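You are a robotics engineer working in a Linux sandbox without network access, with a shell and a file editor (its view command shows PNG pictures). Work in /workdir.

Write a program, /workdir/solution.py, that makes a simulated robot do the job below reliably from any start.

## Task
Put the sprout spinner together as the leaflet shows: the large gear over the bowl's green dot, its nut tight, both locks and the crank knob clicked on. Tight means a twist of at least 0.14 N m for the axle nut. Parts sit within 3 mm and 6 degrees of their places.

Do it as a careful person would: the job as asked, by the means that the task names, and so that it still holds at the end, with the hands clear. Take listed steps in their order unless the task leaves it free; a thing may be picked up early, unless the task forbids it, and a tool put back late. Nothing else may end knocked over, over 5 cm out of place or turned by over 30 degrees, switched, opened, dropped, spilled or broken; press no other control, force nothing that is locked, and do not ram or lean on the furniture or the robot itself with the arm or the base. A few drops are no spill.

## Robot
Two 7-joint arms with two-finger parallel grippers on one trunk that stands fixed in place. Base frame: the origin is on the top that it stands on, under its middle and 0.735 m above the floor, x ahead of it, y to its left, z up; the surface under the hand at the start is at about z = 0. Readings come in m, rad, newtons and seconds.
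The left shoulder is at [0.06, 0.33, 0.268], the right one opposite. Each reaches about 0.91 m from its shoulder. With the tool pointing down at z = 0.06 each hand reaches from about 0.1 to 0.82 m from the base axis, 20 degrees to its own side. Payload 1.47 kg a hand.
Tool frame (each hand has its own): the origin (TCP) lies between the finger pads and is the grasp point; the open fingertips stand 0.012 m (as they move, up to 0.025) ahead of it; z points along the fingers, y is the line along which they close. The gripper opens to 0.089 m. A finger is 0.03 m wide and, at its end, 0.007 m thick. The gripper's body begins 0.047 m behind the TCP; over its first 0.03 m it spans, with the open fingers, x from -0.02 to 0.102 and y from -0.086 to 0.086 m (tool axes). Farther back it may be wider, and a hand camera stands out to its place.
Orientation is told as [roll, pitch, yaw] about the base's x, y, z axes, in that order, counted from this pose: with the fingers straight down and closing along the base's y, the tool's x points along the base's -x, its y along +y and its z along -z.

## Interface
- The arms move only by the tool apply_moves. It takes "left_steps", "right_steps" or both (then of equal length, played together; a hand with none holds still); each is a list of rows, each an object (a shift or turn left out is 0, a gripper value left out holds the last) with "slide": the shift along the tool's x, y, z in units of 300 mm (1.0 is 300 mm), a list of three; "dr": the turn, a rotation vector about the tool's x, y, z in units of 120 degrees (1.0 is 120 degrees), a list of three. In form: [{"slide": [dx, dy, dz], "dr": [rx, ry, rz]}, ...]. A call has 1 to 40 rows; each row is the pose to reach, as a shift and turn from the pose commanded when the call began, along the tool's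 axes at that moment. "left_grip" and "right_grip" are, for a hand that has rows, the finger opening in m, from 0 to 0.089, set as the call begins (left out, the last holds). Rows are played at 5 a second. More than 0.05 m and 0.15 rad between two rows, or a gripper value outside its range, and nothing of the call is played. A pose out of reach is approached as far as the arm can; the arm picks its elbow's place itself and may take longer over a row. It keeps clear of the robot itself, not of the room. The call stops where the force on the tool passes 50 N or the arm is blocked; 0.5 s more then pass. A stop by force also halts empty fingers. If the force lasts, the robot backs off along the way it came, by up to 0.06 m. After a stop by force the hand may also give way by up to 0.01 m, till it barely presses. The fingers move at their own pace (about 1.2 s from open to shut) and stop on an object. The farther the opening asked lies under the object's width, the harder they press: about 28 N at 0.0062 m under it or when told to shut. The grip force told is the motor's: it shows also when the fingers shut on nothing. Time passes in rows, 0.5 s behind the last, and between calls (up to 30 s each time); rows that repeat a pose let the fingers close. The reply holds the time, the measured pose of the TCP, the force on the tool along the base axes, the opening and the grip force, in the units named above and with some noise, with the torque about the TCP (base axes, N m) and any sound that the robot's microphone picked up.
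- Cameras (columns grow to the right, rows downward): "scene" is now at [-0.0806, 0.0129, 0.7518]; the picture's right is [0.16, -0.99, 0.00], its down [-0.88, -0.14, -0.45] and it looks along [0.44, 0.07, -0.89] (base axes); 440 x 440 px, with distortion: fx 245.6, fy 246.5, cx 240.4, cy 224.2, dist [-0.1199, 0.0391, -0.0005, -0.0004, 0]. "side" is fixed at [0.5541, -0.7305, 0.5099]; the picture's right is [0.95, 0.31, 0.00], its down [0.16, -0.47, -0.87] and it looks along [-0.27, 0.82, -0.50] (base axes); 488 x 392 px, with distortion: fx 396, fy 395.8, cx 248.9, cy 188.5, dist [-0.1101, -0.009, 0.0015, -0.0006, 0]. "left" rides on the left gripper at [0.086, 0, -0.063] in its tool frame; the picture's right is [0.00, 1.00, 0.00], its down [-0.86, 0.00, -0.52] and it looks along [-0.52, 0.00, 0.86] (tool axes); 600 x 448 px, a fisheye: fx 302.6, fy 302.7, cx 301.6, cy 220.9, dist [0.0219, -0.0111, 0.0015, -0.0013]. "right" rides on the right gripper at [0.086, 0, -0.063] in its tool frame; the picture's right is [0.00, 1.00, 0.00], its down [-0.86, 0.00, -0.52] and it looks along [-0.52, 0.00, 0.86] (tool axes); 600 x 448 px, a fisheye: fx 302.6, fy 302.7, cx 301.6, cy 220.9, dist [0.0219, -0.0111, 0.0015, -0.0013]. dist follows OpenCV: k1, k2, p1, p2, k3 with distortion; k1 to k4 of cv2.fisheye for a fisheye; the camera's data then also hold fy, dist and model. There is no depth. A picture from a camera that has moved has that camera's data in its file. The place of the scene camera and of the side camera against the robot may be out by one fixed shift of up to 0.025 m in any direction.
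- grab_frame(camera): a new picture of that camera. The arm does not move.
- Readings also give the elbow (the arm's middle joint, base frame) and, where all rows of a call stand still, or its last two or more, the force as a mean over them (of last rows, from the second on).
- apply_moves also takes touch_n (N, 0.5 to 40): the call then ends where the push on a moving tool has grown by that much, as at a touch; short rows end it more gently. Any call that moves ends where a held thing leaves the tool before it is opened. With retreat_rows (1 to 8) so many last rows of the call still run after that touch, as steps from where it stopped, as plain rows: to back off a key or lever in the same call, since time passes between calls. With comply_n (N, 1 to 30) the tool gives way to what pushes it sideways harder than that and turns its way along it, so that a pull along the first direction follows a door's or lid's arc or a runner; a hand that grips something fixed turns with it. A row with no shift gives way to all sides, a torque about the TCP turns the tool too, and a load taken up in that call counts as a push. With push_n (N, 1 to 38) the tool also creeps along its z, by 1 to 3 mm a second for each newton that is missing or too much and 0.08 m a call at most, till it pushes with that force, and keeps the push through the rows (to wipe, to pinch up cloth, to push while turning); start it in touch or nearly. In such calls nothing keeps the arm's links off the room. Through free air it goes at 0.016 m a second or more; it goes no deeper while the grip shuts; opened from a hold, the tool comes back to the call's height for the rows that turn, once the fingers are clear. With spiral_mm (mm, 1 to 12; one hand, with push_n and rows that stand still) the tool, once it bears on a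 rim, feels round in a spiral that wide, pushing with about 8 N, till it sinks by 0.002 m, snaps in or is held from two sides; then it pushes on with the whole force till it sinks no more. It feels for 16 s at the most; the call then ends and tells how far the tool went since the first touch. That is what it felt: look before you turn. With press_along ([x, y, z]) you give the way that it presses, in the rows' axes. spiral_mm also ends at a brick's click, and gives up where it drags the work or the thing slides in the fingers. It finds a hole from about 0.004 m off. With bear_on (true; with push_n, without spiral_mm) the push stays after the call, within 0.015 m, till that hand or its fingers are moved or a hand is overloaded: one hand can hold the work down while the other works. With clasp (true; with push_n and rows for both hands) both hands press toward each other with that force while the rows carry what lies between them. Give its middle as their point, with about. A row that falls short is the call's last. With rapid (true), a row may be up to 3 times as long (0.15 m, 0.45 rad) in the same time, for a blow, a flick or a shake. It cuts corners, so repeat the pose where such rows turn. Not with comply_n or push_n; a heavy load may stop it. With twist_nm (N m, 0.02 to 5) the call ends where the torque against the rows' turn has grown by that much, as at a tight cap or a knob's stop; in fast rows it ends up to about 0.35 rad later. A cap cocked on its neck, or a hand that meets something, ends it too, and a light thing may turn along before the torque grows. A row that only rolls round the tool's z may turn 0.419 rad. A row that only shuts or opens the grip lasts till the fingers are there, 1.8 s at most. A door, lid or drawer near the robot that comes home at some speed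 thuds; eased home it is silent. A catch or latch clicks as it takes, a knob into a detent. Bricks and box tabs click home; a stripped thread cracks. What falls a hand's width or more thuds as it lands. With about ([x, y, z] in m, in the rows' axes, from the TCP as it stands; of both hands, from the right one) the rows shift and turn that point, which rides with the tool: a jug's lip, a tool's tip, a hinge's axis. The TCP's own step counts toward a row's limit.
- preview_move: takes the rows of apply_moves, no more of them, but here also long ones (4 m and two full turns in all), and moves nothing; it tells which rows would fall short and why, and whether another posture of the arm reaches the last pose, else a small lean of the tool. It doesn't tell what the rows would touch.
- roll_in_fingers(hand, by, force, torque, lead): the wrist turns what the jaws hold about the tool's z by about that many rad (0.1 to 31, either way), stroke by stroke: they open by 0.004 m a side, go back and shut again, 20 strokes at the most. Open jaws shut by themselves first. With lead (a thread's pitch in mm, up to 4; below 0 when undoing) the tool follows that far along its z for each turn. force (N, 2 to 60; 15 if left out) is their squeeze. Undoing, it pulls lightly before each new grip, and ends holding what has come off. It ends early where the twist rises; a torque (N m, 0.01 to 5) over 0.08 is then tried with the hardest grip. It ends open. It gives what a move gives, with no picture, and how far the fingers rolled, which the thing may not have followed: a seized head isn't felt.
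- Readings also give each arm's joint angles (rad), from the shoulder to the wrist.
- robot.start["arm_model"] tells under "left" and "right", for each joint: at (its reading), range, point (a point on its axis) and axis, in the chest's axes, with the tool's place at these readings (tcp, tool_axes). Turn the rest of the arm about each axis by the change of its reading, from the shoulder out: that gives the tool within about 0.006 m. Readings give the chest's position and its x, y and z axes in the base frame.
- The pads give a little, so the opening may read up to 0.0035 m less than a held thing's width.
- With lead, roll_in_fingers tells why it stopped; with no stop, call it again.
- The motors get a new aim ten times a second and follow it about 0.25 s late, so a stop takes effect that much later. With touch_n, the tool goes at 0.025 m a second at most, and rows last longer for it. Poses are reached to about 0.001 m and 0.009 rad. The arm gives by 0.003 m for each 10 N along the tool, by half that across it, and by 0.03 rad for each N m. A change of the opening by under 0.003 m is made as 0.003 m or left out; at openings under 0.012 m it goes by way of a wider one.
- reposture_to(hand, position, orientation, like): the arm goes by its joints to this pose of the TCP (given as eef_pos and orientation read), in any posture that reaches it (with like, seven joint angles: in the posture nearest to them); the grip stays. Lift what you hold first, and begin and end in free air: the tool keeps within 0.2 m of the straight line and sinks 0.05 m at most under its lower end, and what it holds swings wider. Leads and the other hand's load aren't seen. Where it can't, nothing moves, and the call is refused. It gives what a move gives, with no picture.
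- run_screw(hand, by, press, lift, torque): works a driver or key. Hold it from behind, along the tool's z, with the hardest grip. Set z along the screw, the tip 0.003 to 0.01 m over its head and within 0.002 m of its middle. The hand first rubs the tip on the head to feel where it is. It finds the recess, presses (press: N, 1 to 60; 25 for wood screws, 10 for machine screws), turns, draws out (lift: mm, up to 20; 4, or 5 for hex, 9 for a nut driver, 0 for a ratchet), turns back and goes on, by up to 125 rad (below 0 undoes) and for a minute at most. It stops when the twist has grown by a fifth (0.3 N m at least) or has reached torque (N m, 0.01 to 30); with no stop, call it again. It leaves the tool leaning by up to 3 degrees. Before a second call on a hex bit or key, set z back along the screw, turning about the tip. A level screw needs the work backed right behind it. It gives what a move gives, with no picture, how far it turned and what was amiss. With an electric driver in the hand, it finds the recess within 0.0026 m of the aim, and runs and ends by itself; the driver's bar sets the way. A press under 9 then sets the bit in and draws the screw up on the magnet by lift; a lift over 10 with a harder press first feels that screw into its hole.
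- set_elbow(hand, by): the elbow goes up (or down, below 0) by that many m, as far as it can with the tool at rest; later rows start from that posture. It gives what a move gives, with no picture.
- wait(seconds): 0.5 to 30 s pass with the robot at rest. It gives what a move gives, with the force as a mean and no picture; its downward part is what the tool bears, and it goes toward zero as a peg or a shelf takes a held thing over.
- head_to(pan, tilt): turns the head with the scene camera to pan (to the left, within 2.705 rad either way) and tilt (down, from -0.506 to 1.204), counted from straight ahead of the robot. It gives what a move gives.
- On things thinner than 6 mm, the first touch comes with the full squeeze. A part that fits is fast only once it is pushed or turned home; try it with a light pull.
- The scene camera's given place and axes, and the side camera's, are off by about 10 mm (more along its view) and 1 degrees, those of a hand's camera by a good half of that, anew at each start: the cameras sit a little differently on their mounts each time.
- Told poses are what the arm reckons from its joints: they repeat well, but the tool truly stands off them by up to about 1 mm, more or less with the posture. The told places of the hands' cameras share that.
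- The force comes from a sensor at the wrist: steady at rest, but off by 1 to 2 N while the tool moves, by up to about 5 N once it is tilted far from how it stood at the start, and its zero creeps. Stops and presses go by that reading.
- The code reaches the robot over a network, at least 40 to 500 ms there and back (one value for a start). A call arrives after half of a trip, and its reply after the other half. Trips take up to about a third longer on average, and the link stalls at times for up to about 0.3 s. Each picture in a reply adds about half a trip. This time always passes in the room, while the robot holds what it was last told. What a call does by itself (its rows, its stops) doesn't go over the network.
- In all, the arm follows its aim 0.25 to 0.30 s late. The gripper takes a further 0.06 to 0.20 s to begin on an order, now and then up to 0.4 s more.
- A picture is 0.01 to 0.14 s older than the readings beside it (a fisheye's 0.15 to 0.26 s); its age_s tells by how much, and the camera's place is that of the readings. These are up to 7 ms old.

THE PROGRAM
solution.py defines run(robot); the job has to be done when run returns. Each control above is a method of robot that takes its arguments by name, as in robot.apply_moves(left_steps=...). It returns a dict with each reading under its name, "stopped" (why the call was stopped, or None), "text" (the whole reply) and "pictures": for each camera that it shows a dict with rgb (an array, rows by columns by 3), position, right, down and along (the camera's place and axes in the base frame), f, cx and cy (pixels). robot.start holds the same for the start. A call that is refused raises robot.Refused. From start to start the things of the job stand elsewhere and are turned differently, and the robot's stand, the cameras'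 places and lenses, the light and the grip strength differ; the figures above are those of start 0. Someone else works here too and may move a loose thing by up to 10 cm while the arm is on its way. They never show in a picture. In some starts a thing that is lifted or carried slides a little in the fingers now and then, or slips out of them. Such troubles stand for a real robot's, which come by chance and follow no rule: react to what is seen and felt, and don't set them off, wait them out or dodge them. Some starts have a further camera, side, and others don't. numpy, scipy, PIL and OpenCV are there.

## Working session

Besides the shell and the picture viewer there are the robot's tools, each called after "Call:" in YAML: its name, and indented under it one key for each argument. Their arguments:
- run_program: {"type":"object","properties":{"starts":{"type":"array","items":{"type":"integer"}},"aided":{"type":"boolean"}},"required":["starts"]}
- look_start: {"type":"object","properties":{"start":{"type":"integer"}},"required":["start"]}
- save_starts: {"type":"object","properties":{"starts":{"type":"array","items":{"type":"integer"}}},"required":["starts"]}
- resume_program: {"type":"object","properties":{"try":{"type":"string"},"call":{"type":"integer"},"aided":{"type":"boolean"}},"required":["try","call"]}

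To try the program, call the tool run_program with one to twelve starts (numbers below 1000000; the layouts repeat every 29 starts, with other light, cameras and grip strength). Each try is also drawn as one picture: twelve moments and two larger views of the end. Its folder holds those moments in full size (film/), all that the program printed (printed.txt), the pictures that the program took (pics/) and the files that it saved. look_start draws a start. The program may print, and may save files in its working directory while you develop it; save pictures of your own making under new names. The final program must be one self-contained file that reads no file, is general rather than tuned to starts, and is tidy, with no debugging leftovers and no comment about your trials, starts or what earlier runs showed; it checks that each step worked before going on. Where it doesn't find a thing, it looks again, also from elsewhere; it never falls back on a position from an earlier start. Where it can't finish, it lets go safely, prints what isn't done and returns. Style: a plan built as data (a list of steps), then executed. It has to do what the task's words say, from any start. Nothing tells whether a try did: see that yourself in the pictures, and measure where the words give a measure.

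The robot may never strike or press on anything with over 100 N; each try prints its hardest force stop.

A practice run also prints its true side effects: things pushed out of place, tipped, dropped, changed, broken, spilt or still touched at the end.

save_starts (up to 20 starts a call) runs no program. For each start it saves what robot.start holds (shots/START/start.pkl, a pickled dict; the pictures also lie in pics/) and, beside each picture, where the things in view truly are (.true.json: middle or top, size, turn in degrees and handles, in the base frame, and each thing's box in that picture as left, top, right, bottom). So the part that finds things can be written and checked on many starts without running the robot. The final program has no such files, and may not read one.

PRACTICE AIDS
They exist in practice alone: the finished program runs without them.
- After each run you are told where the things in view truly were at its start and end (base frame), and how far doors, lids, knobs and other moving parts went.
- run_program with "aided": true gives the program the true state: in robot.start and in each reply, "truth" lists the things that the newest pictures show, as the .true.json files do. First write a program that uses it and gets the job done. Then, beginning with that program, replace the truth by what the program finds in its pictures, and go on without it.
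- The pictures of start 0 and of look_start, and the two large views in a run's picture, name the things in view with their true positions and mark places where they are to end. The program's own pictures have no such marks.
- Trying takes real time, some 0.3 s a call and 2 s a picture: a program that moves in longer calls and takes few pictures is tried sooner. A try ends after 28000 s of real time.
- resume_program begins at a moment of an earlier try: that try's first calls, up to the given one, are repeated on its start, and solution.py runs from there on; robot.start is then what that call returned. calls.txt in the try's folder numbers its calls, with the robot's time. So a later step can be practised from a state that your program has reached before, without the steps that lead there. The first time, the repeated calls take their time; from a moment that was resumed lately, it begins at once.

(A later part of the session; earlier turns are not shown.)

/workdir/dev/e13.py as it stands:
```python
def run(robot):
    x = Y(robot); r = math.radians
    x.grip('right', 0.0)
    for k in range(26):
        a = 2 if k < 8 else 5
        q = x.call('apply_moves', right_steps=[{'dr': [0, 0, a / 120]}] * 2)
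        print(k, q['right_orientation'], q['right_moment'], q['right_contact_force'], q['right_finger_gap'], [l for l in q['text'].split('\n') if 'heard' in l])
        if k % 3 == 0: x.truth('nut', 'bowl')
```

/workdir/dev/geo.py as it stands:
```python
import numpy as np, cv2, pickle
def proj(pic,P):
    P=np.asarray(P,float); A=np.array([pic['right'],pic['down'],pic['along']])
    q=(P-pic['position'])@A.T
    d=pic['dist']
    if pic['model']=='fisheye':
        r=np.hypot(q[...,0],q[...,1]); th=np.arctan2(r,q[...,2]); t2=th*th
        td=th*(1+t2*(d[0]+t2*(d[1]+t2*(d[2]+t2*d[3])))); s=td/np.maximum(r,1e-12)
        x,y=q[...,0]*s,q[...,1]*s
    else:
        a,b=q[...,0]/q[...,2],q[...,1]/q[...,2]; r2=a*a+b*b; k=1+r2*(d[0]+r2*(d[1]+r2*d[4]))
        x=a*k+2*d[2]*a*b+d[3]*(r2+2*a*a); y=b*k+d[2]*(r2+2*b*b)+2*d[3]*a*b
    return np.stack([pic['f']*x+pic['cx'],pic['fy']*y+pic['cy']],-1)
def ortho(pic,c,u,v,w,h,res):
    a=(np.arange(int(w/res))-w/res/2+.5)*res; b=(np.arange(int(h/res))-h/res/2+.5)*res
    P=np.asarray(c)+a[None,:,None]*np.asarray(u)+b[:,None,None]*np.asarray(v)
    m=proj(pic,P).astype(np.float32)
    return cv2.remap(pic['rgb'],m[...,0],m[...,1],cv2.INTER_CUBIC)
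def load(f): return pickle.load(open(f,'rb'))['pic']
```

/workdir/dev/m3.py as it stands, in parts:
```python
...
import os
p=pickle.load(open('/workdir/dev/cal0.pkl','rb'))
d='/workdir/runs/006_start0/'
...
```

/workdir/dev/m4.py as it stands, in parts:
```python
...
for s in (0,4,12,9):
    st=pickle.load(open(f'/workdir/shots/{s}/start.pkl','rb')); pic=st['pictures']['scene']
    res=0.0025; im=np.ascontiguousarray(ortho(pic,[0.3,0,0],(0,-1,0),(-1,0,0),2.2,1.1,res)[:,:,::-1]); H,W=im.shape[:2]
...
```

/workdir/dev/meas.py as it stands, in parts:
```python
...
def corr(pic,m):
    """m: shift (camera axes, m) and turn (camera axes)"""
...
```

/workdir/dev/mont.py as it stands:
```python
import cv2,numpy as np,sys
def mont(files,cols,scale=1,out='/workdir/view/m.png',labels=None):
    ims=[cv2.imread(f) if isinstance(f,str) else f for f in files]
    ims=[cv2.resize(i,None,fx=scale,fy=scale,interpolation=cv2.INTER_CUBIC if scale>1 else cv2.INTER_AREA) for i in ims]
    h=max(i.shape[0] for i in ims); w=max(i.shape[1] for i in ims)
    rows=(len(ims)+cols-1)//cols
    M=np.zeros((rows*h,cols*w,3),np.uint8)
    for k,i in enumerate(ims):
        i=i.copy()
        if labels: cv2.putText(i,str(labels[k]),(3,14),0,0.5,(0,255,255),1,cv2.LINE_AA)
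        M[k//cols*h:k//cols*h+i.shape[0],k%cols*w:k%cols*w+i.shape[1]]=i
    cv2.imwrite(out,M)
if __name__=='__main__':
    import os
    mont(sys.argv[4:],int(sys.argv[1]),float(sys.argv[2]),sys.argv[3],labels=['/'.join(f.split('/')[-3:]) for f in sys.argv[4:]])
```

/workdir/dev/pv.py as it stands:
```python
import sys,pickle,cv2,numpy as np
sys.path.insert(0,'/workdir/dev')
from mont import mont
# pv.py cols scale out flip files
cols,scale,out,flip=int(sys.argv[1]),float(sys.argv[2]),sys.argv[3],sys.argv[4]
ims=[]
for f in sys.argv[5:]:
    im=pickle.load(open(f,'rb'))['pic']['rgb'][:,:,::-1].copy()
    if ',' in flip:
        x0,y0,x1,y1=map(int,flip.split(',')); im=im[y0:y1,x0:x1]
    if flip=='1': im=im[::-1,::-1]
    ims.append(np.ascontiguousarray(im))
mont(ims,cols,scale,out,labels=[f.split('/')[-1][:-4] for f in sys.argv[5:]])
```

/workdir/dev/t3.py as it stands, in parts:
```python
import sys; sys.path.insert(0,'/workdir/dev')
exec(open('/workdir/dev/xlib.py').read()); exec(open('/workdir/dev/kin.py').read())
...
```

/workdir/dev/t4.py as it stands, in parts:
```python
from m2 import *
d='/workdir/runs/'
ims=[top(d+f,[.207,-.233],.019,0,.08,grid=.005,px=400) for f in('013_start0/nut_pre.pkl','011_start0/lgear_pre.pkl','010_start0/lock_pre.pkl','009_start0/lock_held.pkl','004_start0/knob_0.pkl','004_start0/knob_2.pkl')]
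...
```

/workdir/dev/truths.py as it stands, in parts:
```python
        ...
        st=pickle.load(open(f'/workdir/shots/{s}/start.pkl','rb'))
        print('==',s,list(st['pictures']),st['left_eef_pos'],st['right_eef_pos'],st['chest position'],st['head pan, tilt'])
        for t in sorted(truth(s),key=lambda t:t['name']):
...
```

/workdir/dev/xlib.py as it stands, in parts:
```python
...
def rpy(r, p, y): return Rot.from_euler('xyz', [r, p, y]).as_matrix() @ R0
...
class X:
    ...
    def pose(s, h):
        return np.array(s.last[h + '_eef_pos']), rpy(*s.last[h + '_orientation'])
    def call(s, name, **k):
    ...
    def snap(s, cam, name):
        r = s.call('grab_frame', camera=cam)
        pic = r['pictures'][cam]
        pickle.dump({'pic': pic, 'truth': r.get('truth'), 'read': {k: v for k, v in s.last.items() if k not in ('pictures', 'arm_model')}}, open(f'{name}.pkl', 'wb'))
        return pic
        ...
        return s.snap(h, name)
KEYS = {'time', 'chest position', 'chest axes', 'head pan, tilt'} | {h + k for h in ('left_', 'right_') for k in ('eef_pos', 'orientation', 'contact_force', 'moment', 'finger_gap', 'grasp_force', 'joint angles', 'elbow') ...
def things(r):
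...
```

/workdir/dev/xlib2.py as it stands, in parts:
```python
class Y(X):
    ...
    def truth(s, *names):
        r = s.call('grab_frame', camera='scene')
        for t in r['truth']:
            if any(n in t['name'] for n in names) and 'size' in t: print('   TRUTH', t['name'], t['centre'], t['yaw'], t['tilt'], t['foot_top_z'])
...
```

View /workdir/view/m.png

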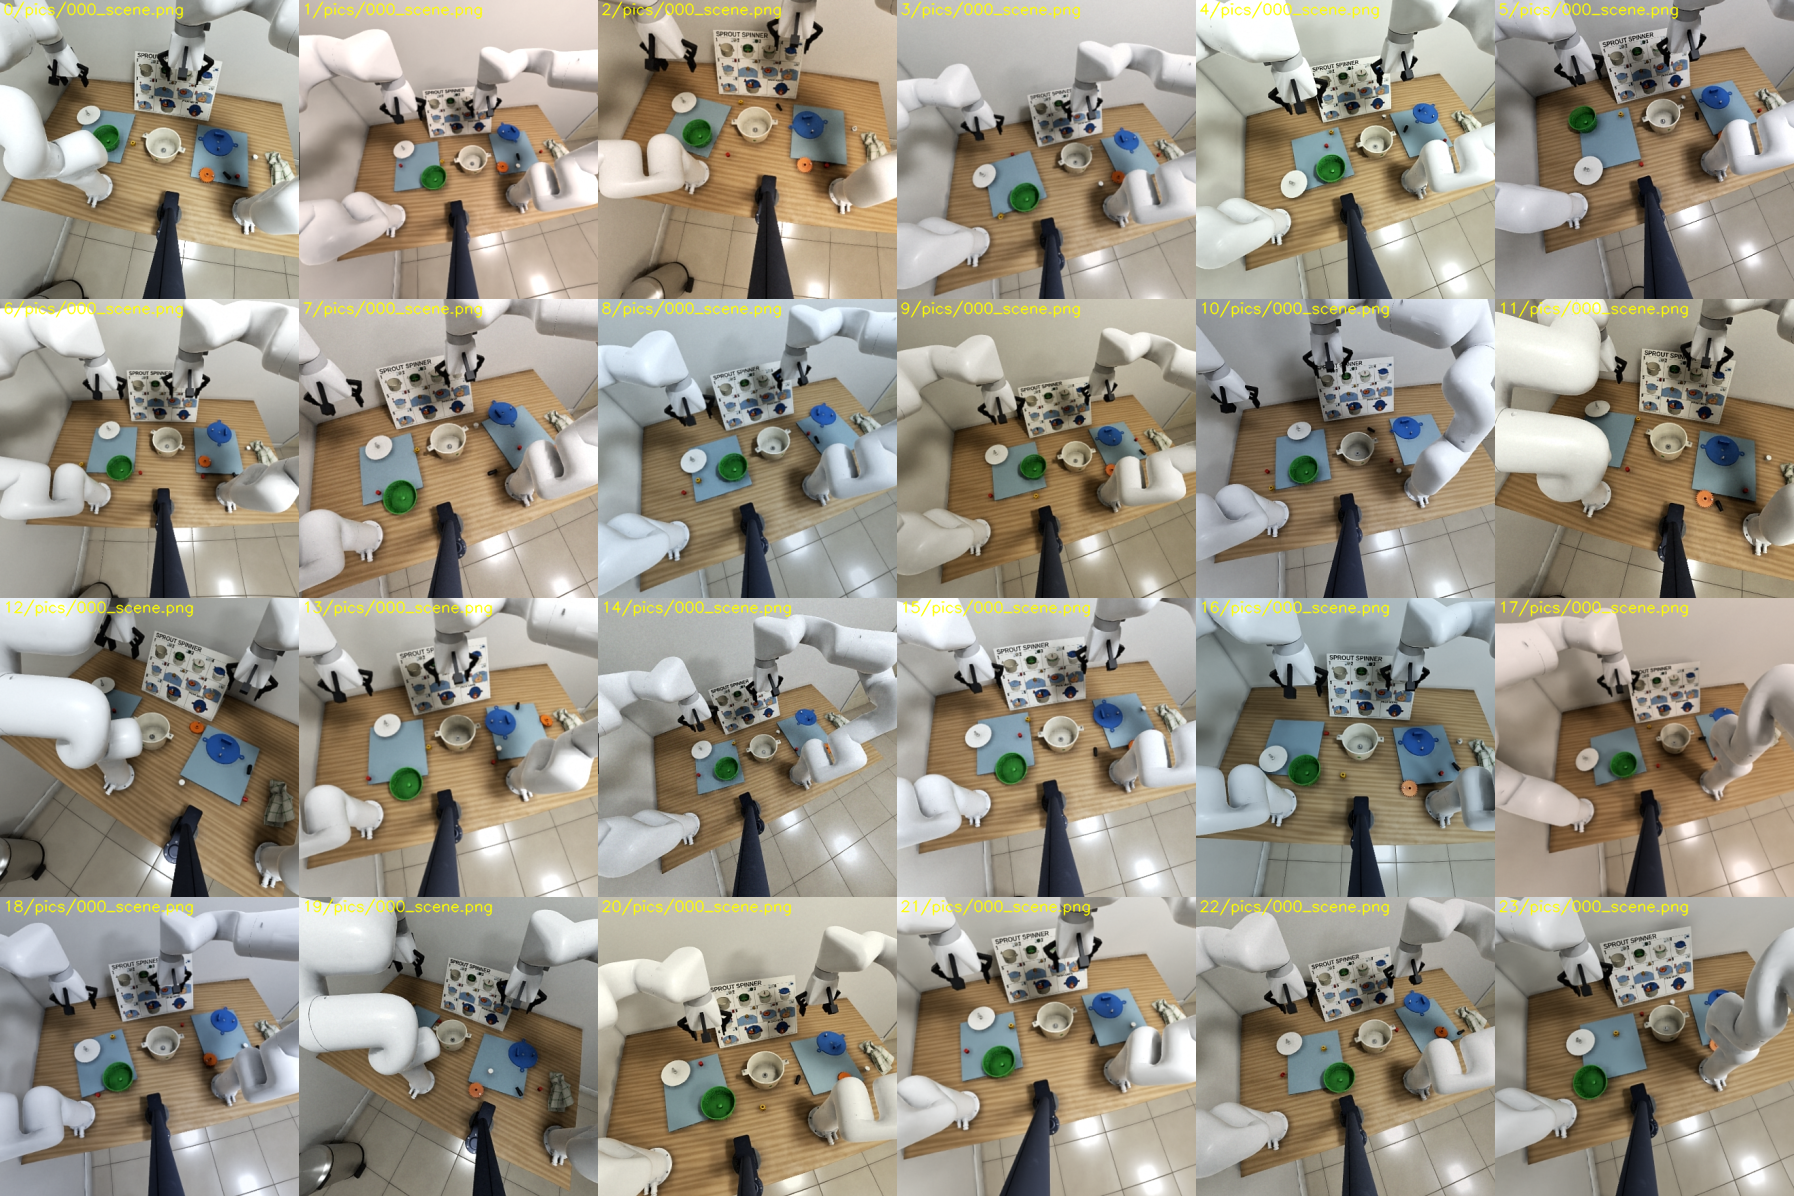

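View /workdir/view/m2.png

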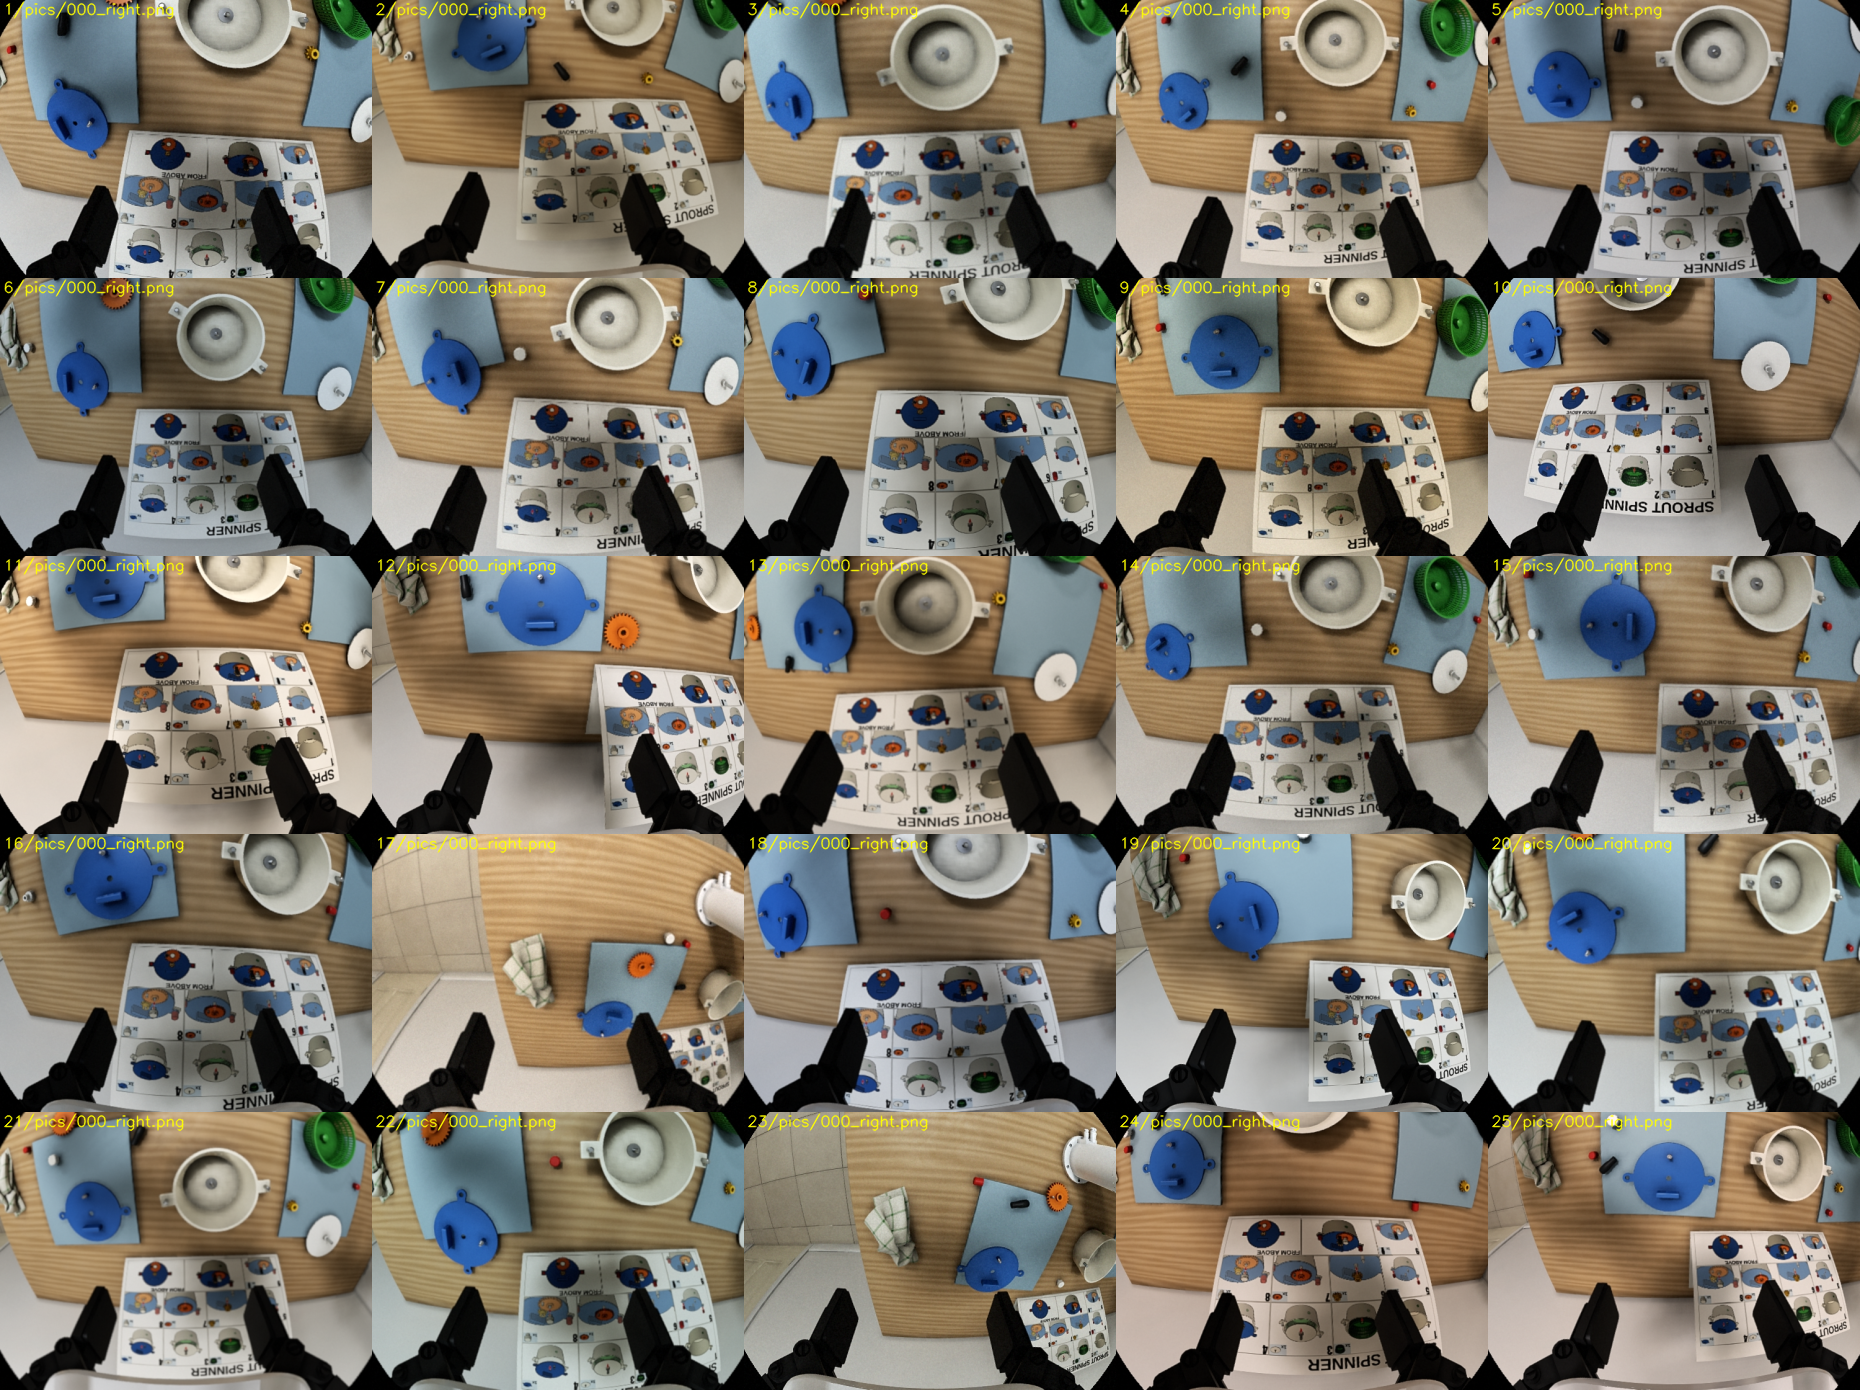

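```bash
cd /workdir; cat > dev/t5.py <<'EOF'
import sys,pickle,json,glob; sys.path.insert(0,'/workdir/dev')
import numpy as np,cv2
from geo import proj
from xlib import rpy
from scipy.spatial.transform import Rotation as Rot
np.set_printoptions(precision=3,suppress=True,linewidth=200)
def chroma(rgb):
    l=np.log(cv2.GaussianBlur(rgb.astype(np.float32),(0,0),1.0)+4); return np.stack([l[...,0]-l[...,1],l[...,2]-l[...,1]],-1),l.mean(-1)
H=np.zeros((600,600)); rows=[]
cols={}
for s in range(29):
    st=pickle.load(open(f'shots/{s}/start.pkl','rb'))
    for cam,pic in st['pictures'].items():
        c,l=chroma(pic['rgb']); v=c[l>3.8]
        m=np.array([.25,-.35])
        for r in(.25,.15,.08,.06,.06): m=np.median(v[np.abs(v-m).max(1)<r],0)
        b=m+[-.45,.45]
        for r in(.12,.08,.06,.06):
            k=np.abs(v-b).max(1)<r
            if k.any(): b=np.median(v[k],0)
        extra=''
        if cam in('left','right'):
            R=rpy(*st[cam+'_orientation']); extra=str(R.T@(np.array(pic['position'])-st[cam+'_eef_pos']))+str(R.T@np.array(pic['along']))
        if s<14: print(s,cam,'wood',m,'board-wood',b-m,'f',round(pic['f']),pic['rgb'].shape,extra)
        if cam in('left','right'):
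            d=v-m+[.25,-.35]
            H+=np.histogram2d(d[:,1],d[:,0],600,[[-1.5,1.5],[-1.5,1.5]])[0]
im=cv2.applyColorMap(np.uint8(np.log1p(H)/np.log1p(H.max())*255),cv2.COLORMAP_TURBO); im=cv2.resize(im,None,fx=2,fy=2)
for i in range(-6,7):
    p=int(600+i*100); cv2.line(im,(p,0),(p,1200),(255,255,255),1); cv2.line(im,(0,p),(1200,p),(255,255,255),1); cv2.putText(im,'%.2f'%(i/4),(p+2,14),0,.5,(255,255,255)); cv2.putText(im,'%.2f'%(i/4),(2,p-2),0,.5,(255,255,255))
cv2.imwrite('view/m.png',im)
print({k:(type(v).__name__) for k,v in pic.items()})
EOF
python3 dev/t5.py
```

```text
0 scene wood [ 0.174 -0.352] board-wood [-0.388  0.419] f 246 (440, 440, 3) 
0 right wood [ 0.19  -0.355] board-wood [-0.392  0.423] f 303 (448, 600, 3) [ 0.086  0.001 -0.063][-0.518 -0.     0.856]
0 left wood [ 0.222 -0.384] board-wood [-0.408  0.451] f 303 (448, 600, 3) [ 0.087 -0.001 -0.065][-0.518  0.     0.856]
0 side wood [ 0.177 -0.364] board-wood [-0.393  0.427] f 396 (392, 488, 3) 
1 scene wood [ 0.258 -0.346] board-wood [-0.393  0.416] f 200 (440, 440, 3) 
1 right wood [ 0.19  -0.316] board-wood [-0.4    0.424] f 303 (448, 600, 3) [ 0.086 -0.001 -0.063][-0.516 -0.001  0.857]
1 left wood [ 0.19  -0.294] board-wood [-0.413  0.436] f 303 (448, 600, 3) [ 0.086  0.001 -0.065][-0.516 -0.     0.857]
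1 side wood [ 0.148 -0.287] board-wood [-0.379  0.415] f 488 (392, 488, 3) 
2 scene wood [ 0.091 -0.14 ] board-wood [-0.451  0.484] f 246 (440, 440, 3) 
2 right wood [ 0.044 -0.105] board-wood [-0.459  0.522] f 303 (448, 600, 3) [ 0.087 -0.    -0.063][-0.516 -0.001  0.857]
2 left wood [ 0.09  -0.151] board-wood [-0.448  0.491] f 303 (448, 600, 3) [ 0.086  0.001 -0.065][-0.517  0.001  0.856]
2 side wood [ 0.212 -0.412] board-wood [-0.355  0.413] f 488 (392, 488, 3) 
3 scene wood [ 0.21  -0.331] board-wood [-0.393  0.419] f 229 (440, 440, 3) 
3 right wood [ 0.188 -0.336] board-wood [-0.388  0.421] f 303 (448, 600, 3) [ 0.087  0.001 -0.063][-0.516  0.     0.856]
3 left wood [ 0.225 -0.343] board-wood [-0.393  0.434] f 303 (448, 600, 3) [ 0.086 -0.    -0.064][-0.516  0.001  0.857]
3 side wood [ 0.167 -0.291] board-wood [-0.326  0.374] f 468 (392, 488, 3) 
4 scene wood [ 0.181 -0.384] board-wood [-0.393  0.427] f 240 (440, 440, 3) 
4 right wood [ 0.239 -0.396] board-wood [-0.387  0.43 ] f 303 (448, 600, 3) [ 0.086 -0.    -0.064][-0.517  0.     0.856]
4 left wood [ 0.234 -0.396] board-wood [-0.405  0.448] f 303 (448, 600, 3) [ 0.086  0.    -0.064][-0.518 -0.     0.855]
4 side wood [ 0.178 -0.356] board-wood [-0.372  0.415] f 488 (392, 488, 3) 
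5 scene wood [ 0.218 -0.319] board-wood [-0.414  0.433] f 245 (440, 440, 3) 
5 right wood [ 0.215 -0.316] board-wood [-0.412  0.435] f 303 (448, 600, 3) [ 0.086 -0.001 -0.064][-0.515  0.     0.857]
5 left wood [ 0.254 -0.363] board-wood [-0.419  0.45 ] f 303 (448, 600, 3) [ 0.086  0.001 -0.065][-0.515  0.001  0.857]
5 side wood [ 0.151 -0.267] board-wood [-0.377  0.418] f 426 (392, 488, 3) 
6 scene wood [ 0.024 -0.075] board-wood [-0.478  0.523] f 212 (440, 440, 3) 
6 right wood [ 0.155 -0.301] board-wood [-0.397  0.432] f 303 (448, 600, 3) [ 0.086 -0.001 -0.063][-0.517  0.     0.856]
6 left wood [ 0.238 -0.394] board-wood [-0.414  0.457] f 303 (448, 600, 3) [ 0.086  0.001 -0.064][-0.516  0.001  0.856]
6 side wood [ 0.184 -0.331] board-wood [-0.374  0.414] f 413 (392, 488, 3) 
7 scene wood [ 0.238 -0.358] board-wood [-0.375  0.423] f 260 (440, 440, 3) 
7 right wood [ 0.208 -0.346] board-wood [-0.371  0.419] f 303 (448, 600, 3) [ 0.087 -0.    -0.063][-0.518  0.     0.856]
7 left wood [ 0.241 -0.373] board-wood [-0.38   0.436] f 303 (448, 600, 3) [ 0.086  0.    -0.065][-0.516 -0.     0.856]
7 side wood [ 0.191 -0.315] board-wood [-0.331  0.392] f 431 (392, 488, 3) 
8 scene wood [ 0.137 -0.284] board-wood [-0.398  0.418] f 237 (440, 440, 3) 
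8 right wood [ 0.182 -0.335] board-wood [-0.39   0.423] f 303 (448, 600, 3) [ 0.086 -0.001 -0.063][-0.517  0.001  0.856]
8 left wood [ 0.175 -0.33 ] board-wood [-0.404  0.431] f 303 (448, 600, 3) [ 0.087  0.    -0.065][-0.517  0.     0.856]
8 side wood [ 0.186 -0.331] board-wood [-0.355  0.399] f 488 (392, 488, 3) 
9 scene wood [ 0.034 -0.119] board-wood [-0.418  0.411] f 225 (440, 440, 3) 
9 right wood [ 0.065 -0.136] board-wood [-0.467  0.47 ] f 303 (448, 600, 3) [ 0.086  0.001 -0.063][-0.518 -0.002  0.855]
9 left wood [ 0.051 -0.155] board-wood [-0.434  0.492] f 303 (448, 600, 3) [ 0.086 -0.001 -0.065][-0.518 -0.001  0.856]
9 side wood [ 0.187 -0.425] board-wood [-0.378  0.436] f 446 (392, 488, 3) 
10 scene wood [ 0.193 -0.292] board-wood [-0.411  0.428] f 242 (440, 440, 3) 
10 right wood [ 0.232 -0.334] board-wood [-0.404  0.433] f 303 (448, 600, 3) [ 0.087  0.    -0.063][-0.518 -0.     0.856]
10 left wood [ 0.214 -0.314] board-wood [-0.403  0.436] f 303 (448, 600, 3) [ 0.086  0.    -0.065][-0.517 -0.     0.856]
10 side wood [ 0.198 -0.293] board-wood [-0.342  0.377] f 488 (392, 488, 3) 
11 scene wood [ 0.039 -0.113] board-wood [-0.445  0.44 ] f 270 (440, 440, 3) 
11 right wood [ 0.264 -0.398] board-wood [-0.385  0.431] f 303 (448, 600, 3) [ 0.086 -0.001 -0.063][-0.517  0.001  0.856]
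11 left wood [ 0.284 -0.439] board-wood [-0.415  0.473] f 303 (448, 600, 3) [ 0.086  0.    -0.065][-0.517  0.002  0.856]
11 side wood [ 0.252 -0.396] board-wood [-0.369  0.418] f 398 (392, 488, 3) 
12 scene wood [ 0.21  -0.358] board-wood [-0.416  0.446] f 274 (440, 440, 3) 
12 right wood [ 0.24  -0.366] board-wood [-0.376  0.435] f 303 (448, 600, 3) [ 0.085 -0.    -0.063][-0.517  0.001  0.856]
12 left wood [ 0.242 -0.386] board-wood [-0.399  0.428] f 303 (448, 600, 3) [ 0.086 -0.    -0.065][-0.517  0.001  0.856]
12 side wood [ 0.202 -0.359] board-wood [-0.361  0.415] f 488 (392, 488, 3) 
13 scene wood [ 0.218 -0.365] board-wood [-0.388  0.43 ] f 268 (440, 440, 3) 
13 right wood [ 0.262 -0.4  ] board-wood [-0.391  0.436] f 303 (448, 600, 3) [ 0.086 -0.001 -0.063][-0.517  0.     0.856]
13 left wood [ 0.268 -0.413] board-wood [-0.394  0.449] f 303 (448, 600, 3) [ 0.086  0.    -0.065][-0.516  0.001  0.856]
13 side wood [ 0.163 -0.345] board-wood [-0.337  0.396] f 414 (392, 488, 3) 
{'position': 'ndarray', 'right': 'ndarray', 'down': 'ndarray', 'along': 'ndarray', 'f': 'float', 'cx': 'float', 'cy': 'float', 'fy': 'float', 'dist': 'ndarray', 'model': 'str', 'age_s': 'float', 'rgb': 'ndarray'}
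```

View /workdir/view/m.png

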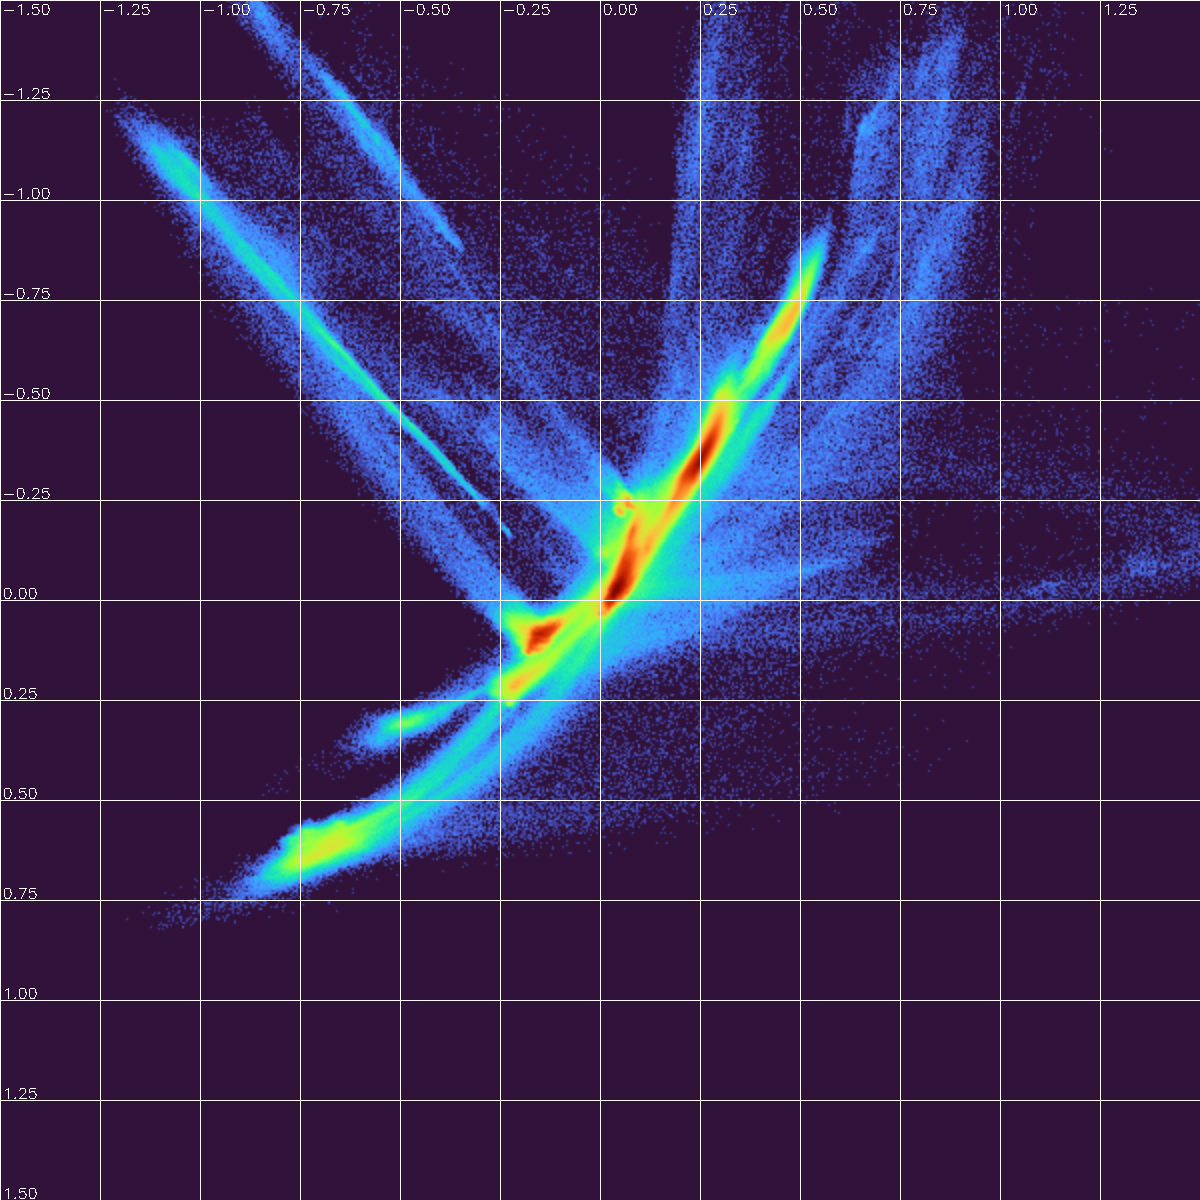

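```bash
cd /workdir; cat > dev/t6.py <<'EOF'
from meas import *
p=pickle.load(open('/workdir/dev/cal0.pkl','rb'))
ims=[]
for i in range(27):
    d=pickle.load(open(f'/workdir/runs/005_start0/c{i:02d}.pkl','rb')); print(i,d['read']['right_finger_gap'],d['read']['right_eef_pos'],d['read']['right_orientation'])
def view(f,x):
    d=pickle.load(open(f,'rb')); pic=corr(d['pic'],p['m']); R=rpy(*d['read']['right_orientation']); t=np.array(d['read']['right_eef_pos'])
    res=0.00022
    im=ortho(pic,t+R@[x,0.035,-0.015],R[:,1],-R[:,2],0.11,0.1,res).astype(np.float32)
    im=np.ascontiguousarray((255*(im/255)**0.45).astype(np.uint8)[:,:,::-1])
    for y in np.arange(-.02,.091,.005):
        for z in np.arange(-.065,.036,.005):
            cv2.circle(im,(int((y+.02)/res),int((.035-z)/res)),3 if abs(y)<1e-6 and abs(z)<1e-6 else 2 if round(y*200)%2==0 and round(z*200)%2==0 else 1,(255,0,255),-1)
    cv2.putText(im,'gap %.4f x %.3f'%(d['read']['right_finger_gap'],x),(5,15),0,.5,(0,0,0))
    return im
fs=['005_start0/c05.pkl','009_start0/lidon_1.pkl','012_start0/nut_over.pkl']
mont([view('/workdir/runs/'+f,x) for x in(0.015,0.0,-0.015) for f in fs],3)
EOF
cd dev; python3 t6.py | tail -8; cd ..; python3 dev/pv.py 3 1.6 view/m2.png 100,0,420,300 runs/005_start0/side*.pkl
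```

```text
19 0.0888 [0.293, 0.0728, 0.1701] [0.0, -0.002, -3.1]
20 0.0888 [0.2932, 0.072, 0.17] [0.0, -0.001, -1.602]
21 0.0888 [0.2931, 0.072, 0.1697] [0.0, 0.0, -0.002]
22 0.06 [0.2931, 0.0721, 0.1697] [0.0, 0.0, -0.002]
23 0.03 [0.2931, 0.0721, 0.1696] [0.0, 0.0, -0.002]
24 0.018 [0.293, 0.0721, 0.1706] [0.0, 0.0, -0.002]
25 0.008 [0.2929, 0.0721, 0.1704] [0.0, 0.0, -0.002]
26 0.0 [0.2929, 0.0721, 0.1704] [0.0, 0.0, -0.002]
```

View /workdir/view/m.png

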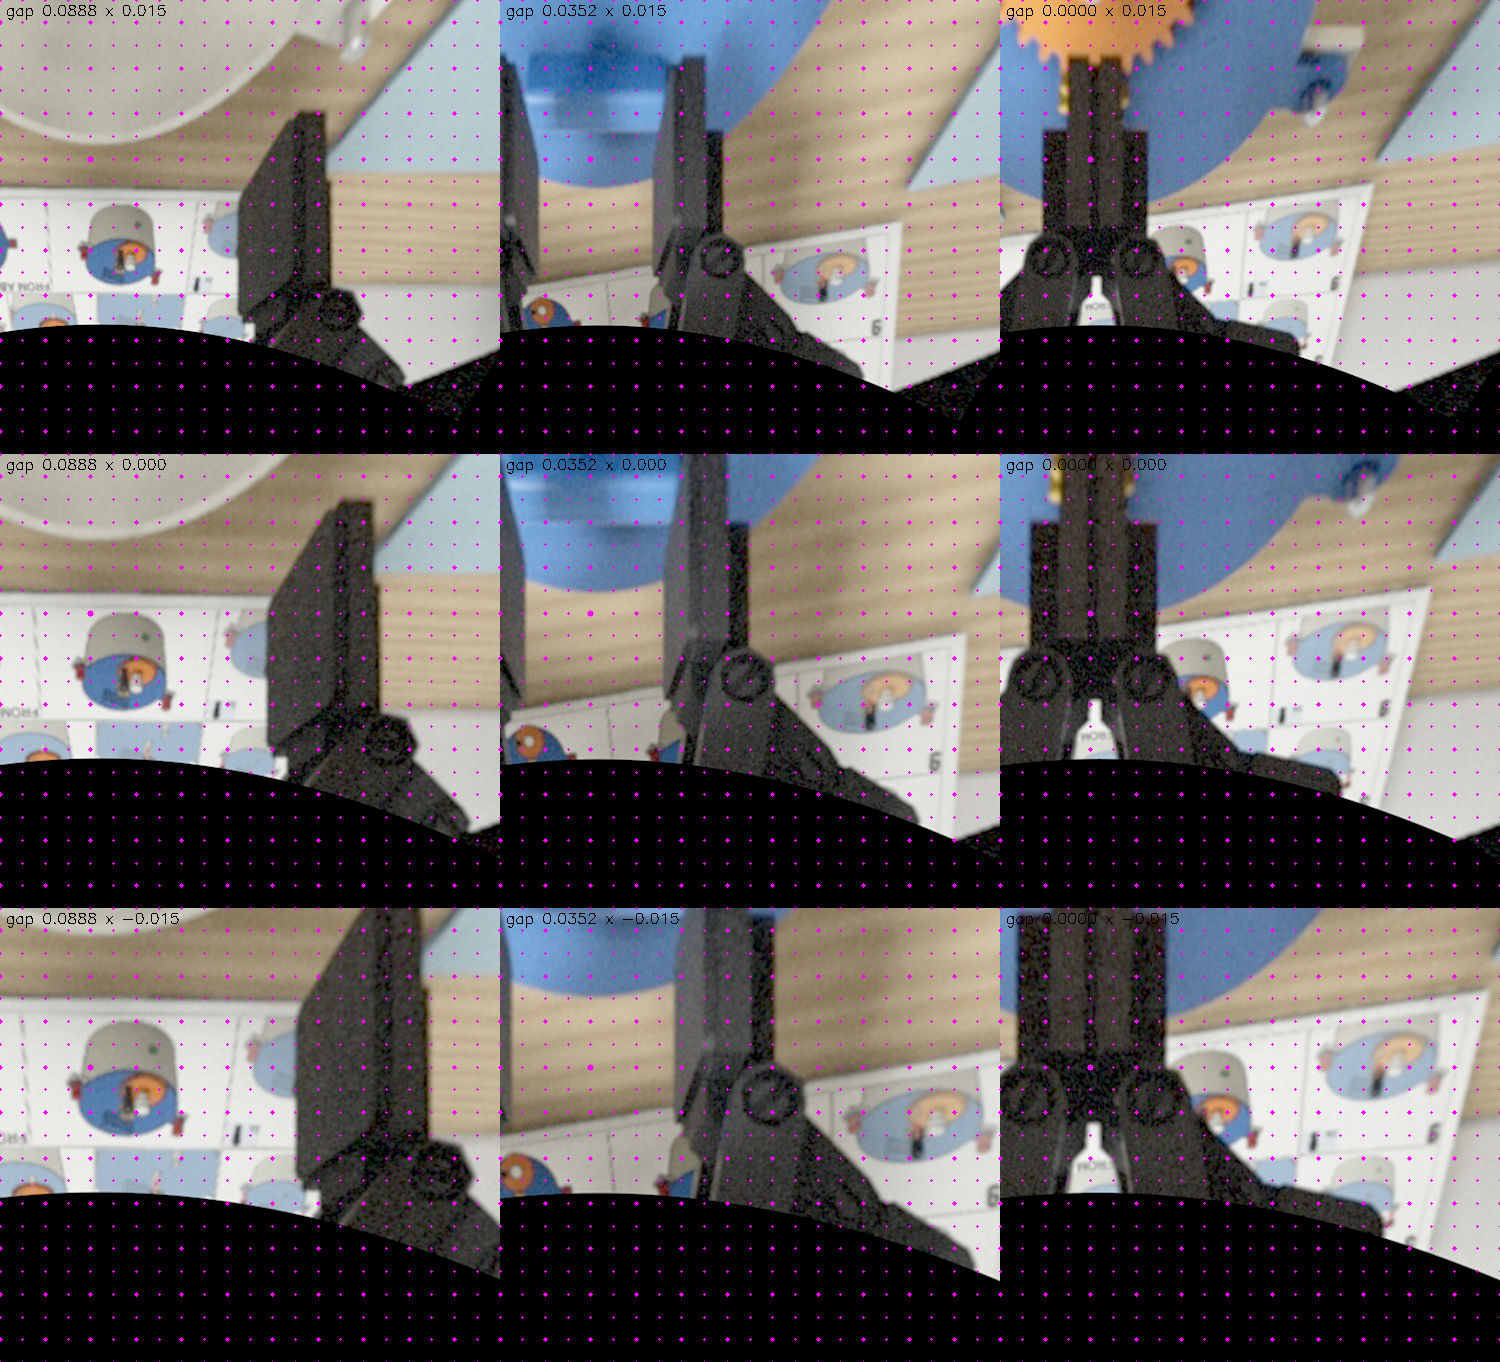

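View /workdir/view/m2.png

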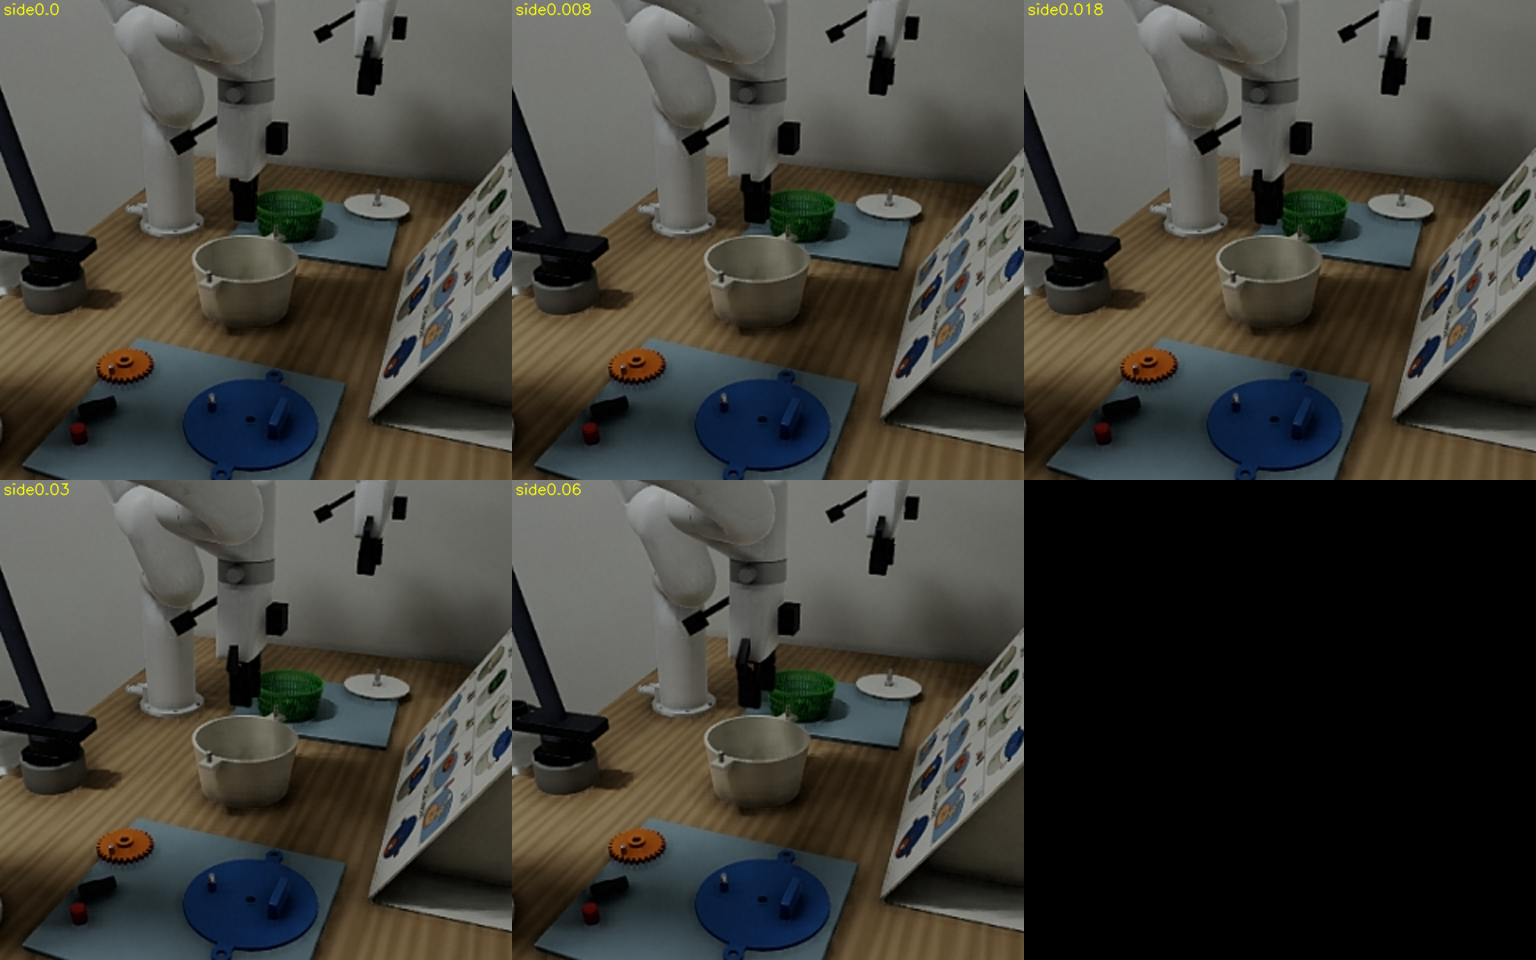

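```bash
cd /workdir; cat > dev/t6.py <<'EOF'
from meas import *
d=pickle.load(open('/workdir/runs/005_start0/side0.0.pkl','rb')); pic=d['pic']; t=np.array(d['read']['right_eef_pos']); print(t,d['read']['right_joint angles'])
res=.0005
def v(c,w,h):
    im=ortho(pic,c,[1,0,0],[0,0,-1],w,h,res).astype(np.float32)
    im=np.ascontiguousarray((255*(im/200).clip(0,1)**0.6).astype(np.uint8)[:,:,::-1]); H,W=im.shape[:2]
    for i in range(-30,31):
        for j in range(-30,31):
            cv2.circle(im,(int(W/2+i*.02/res),int(H/2+j*.02/res)),4 if i==0 and j==0 else 1,(255,0,255),-1)
    return im
mont([v(t+[0,0,0.12],.36,.42),v([0.06,0.33,0.2],.36,.42)],2)
import json
for s in range(29):
    from truths import truth
    T=truth(s); b=[t for t in T if 'bowl' in t['name']][0]; l=[t for t in T if 'leaflet' in t['name']][0]
    print(s,b['centre'][:2],b['yaw'],l['centre'][:2],l['yaw'])
EOF
cd dev; python3 t6.py
```

```text
[0.293 0.072 0.17 ] [0.703, 0.052, 0.346, 2.157, -0.023, 0.935, -2.077]
0 [0.293, 0.073] -105.0 [0.615, 0.069] -91.0
1 [0.292, -0.126] -89.0 [0.619, -0.103] -93.0
2 [0.312, 0.094] -83.0 [0.618, 0.118] -87.0
3 [0.348, -0.209] -74.0 [0.61, -0.232] -87.0
4 [0.294, -0.213] -86.0 [0.622, -0.194] -92.0
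5 [0.341, -0.171] -86.0 [0.617, -0.186] -91.0
6 [0.34, -0.023] -123.0 [0.624, -0.007] -91.0
7 [0.346, -0.099] -75.0 [0.622, -0.081] -93.0
8 [0.323, -0.214] -74.0 [0.614, -0.22] -91.0
9 [0.293, -0.228] -94.0 [0.623, -0.218] -90.0
10 [0.293, -0.086] -81.0 [0.633, -0.145] -90.0
11 [0.348, 0.083] -98.0 [0.628, 0.066] -90.0
12 [0.291, 0.311] -90.0 [0.618, 0.314] -91.0
13 [0.328, -0.111] -91.0 [0.62, -0.126] -87.0
14 [0.283, -0.2] -97.0 [0.61, -0.231] -90.0
15 [0.285, -0.092] -93.0 [0.606, -0.075] -91.0
16 [0.331, 0.006] -93.0 [0.601, -0.047] -93.0
17 [0.327, -0.202] -90.0 [0.615, -0.22] -90.0
18 [0.314, -0.088] -86.0 [0.628, -0.106] -88.0
19 [0.335, 0.299] -82.0 [0.613, 0.267] -92.0
20 [0.322, -0.156] -88.0 [0.622, -0.186] -90.0
21 [0.341, -0.114] -80.0 [0.628, -0.122] -89.0
22 [0.317, -0.214] -86.0 [0.621, -0.208] -88.0
23 [0.318, -0.195] -89.0 [0.608, -0.205] -88.0
24 [0.272, -0.03] -101.0 [0.61, 0.014] -91.0
25 [0.316, 0.289] -89.0 [0.602, 0.294] -89.0
26 [0.29, 0.107] -90.0 [0.607, 0.102] -89.0
27 [0.341, -0.083] -86.0 [0.617, -0.136] -92.0
28 [0.311, 0.091] -90.0 [0.621, 0.084] -92.0
```

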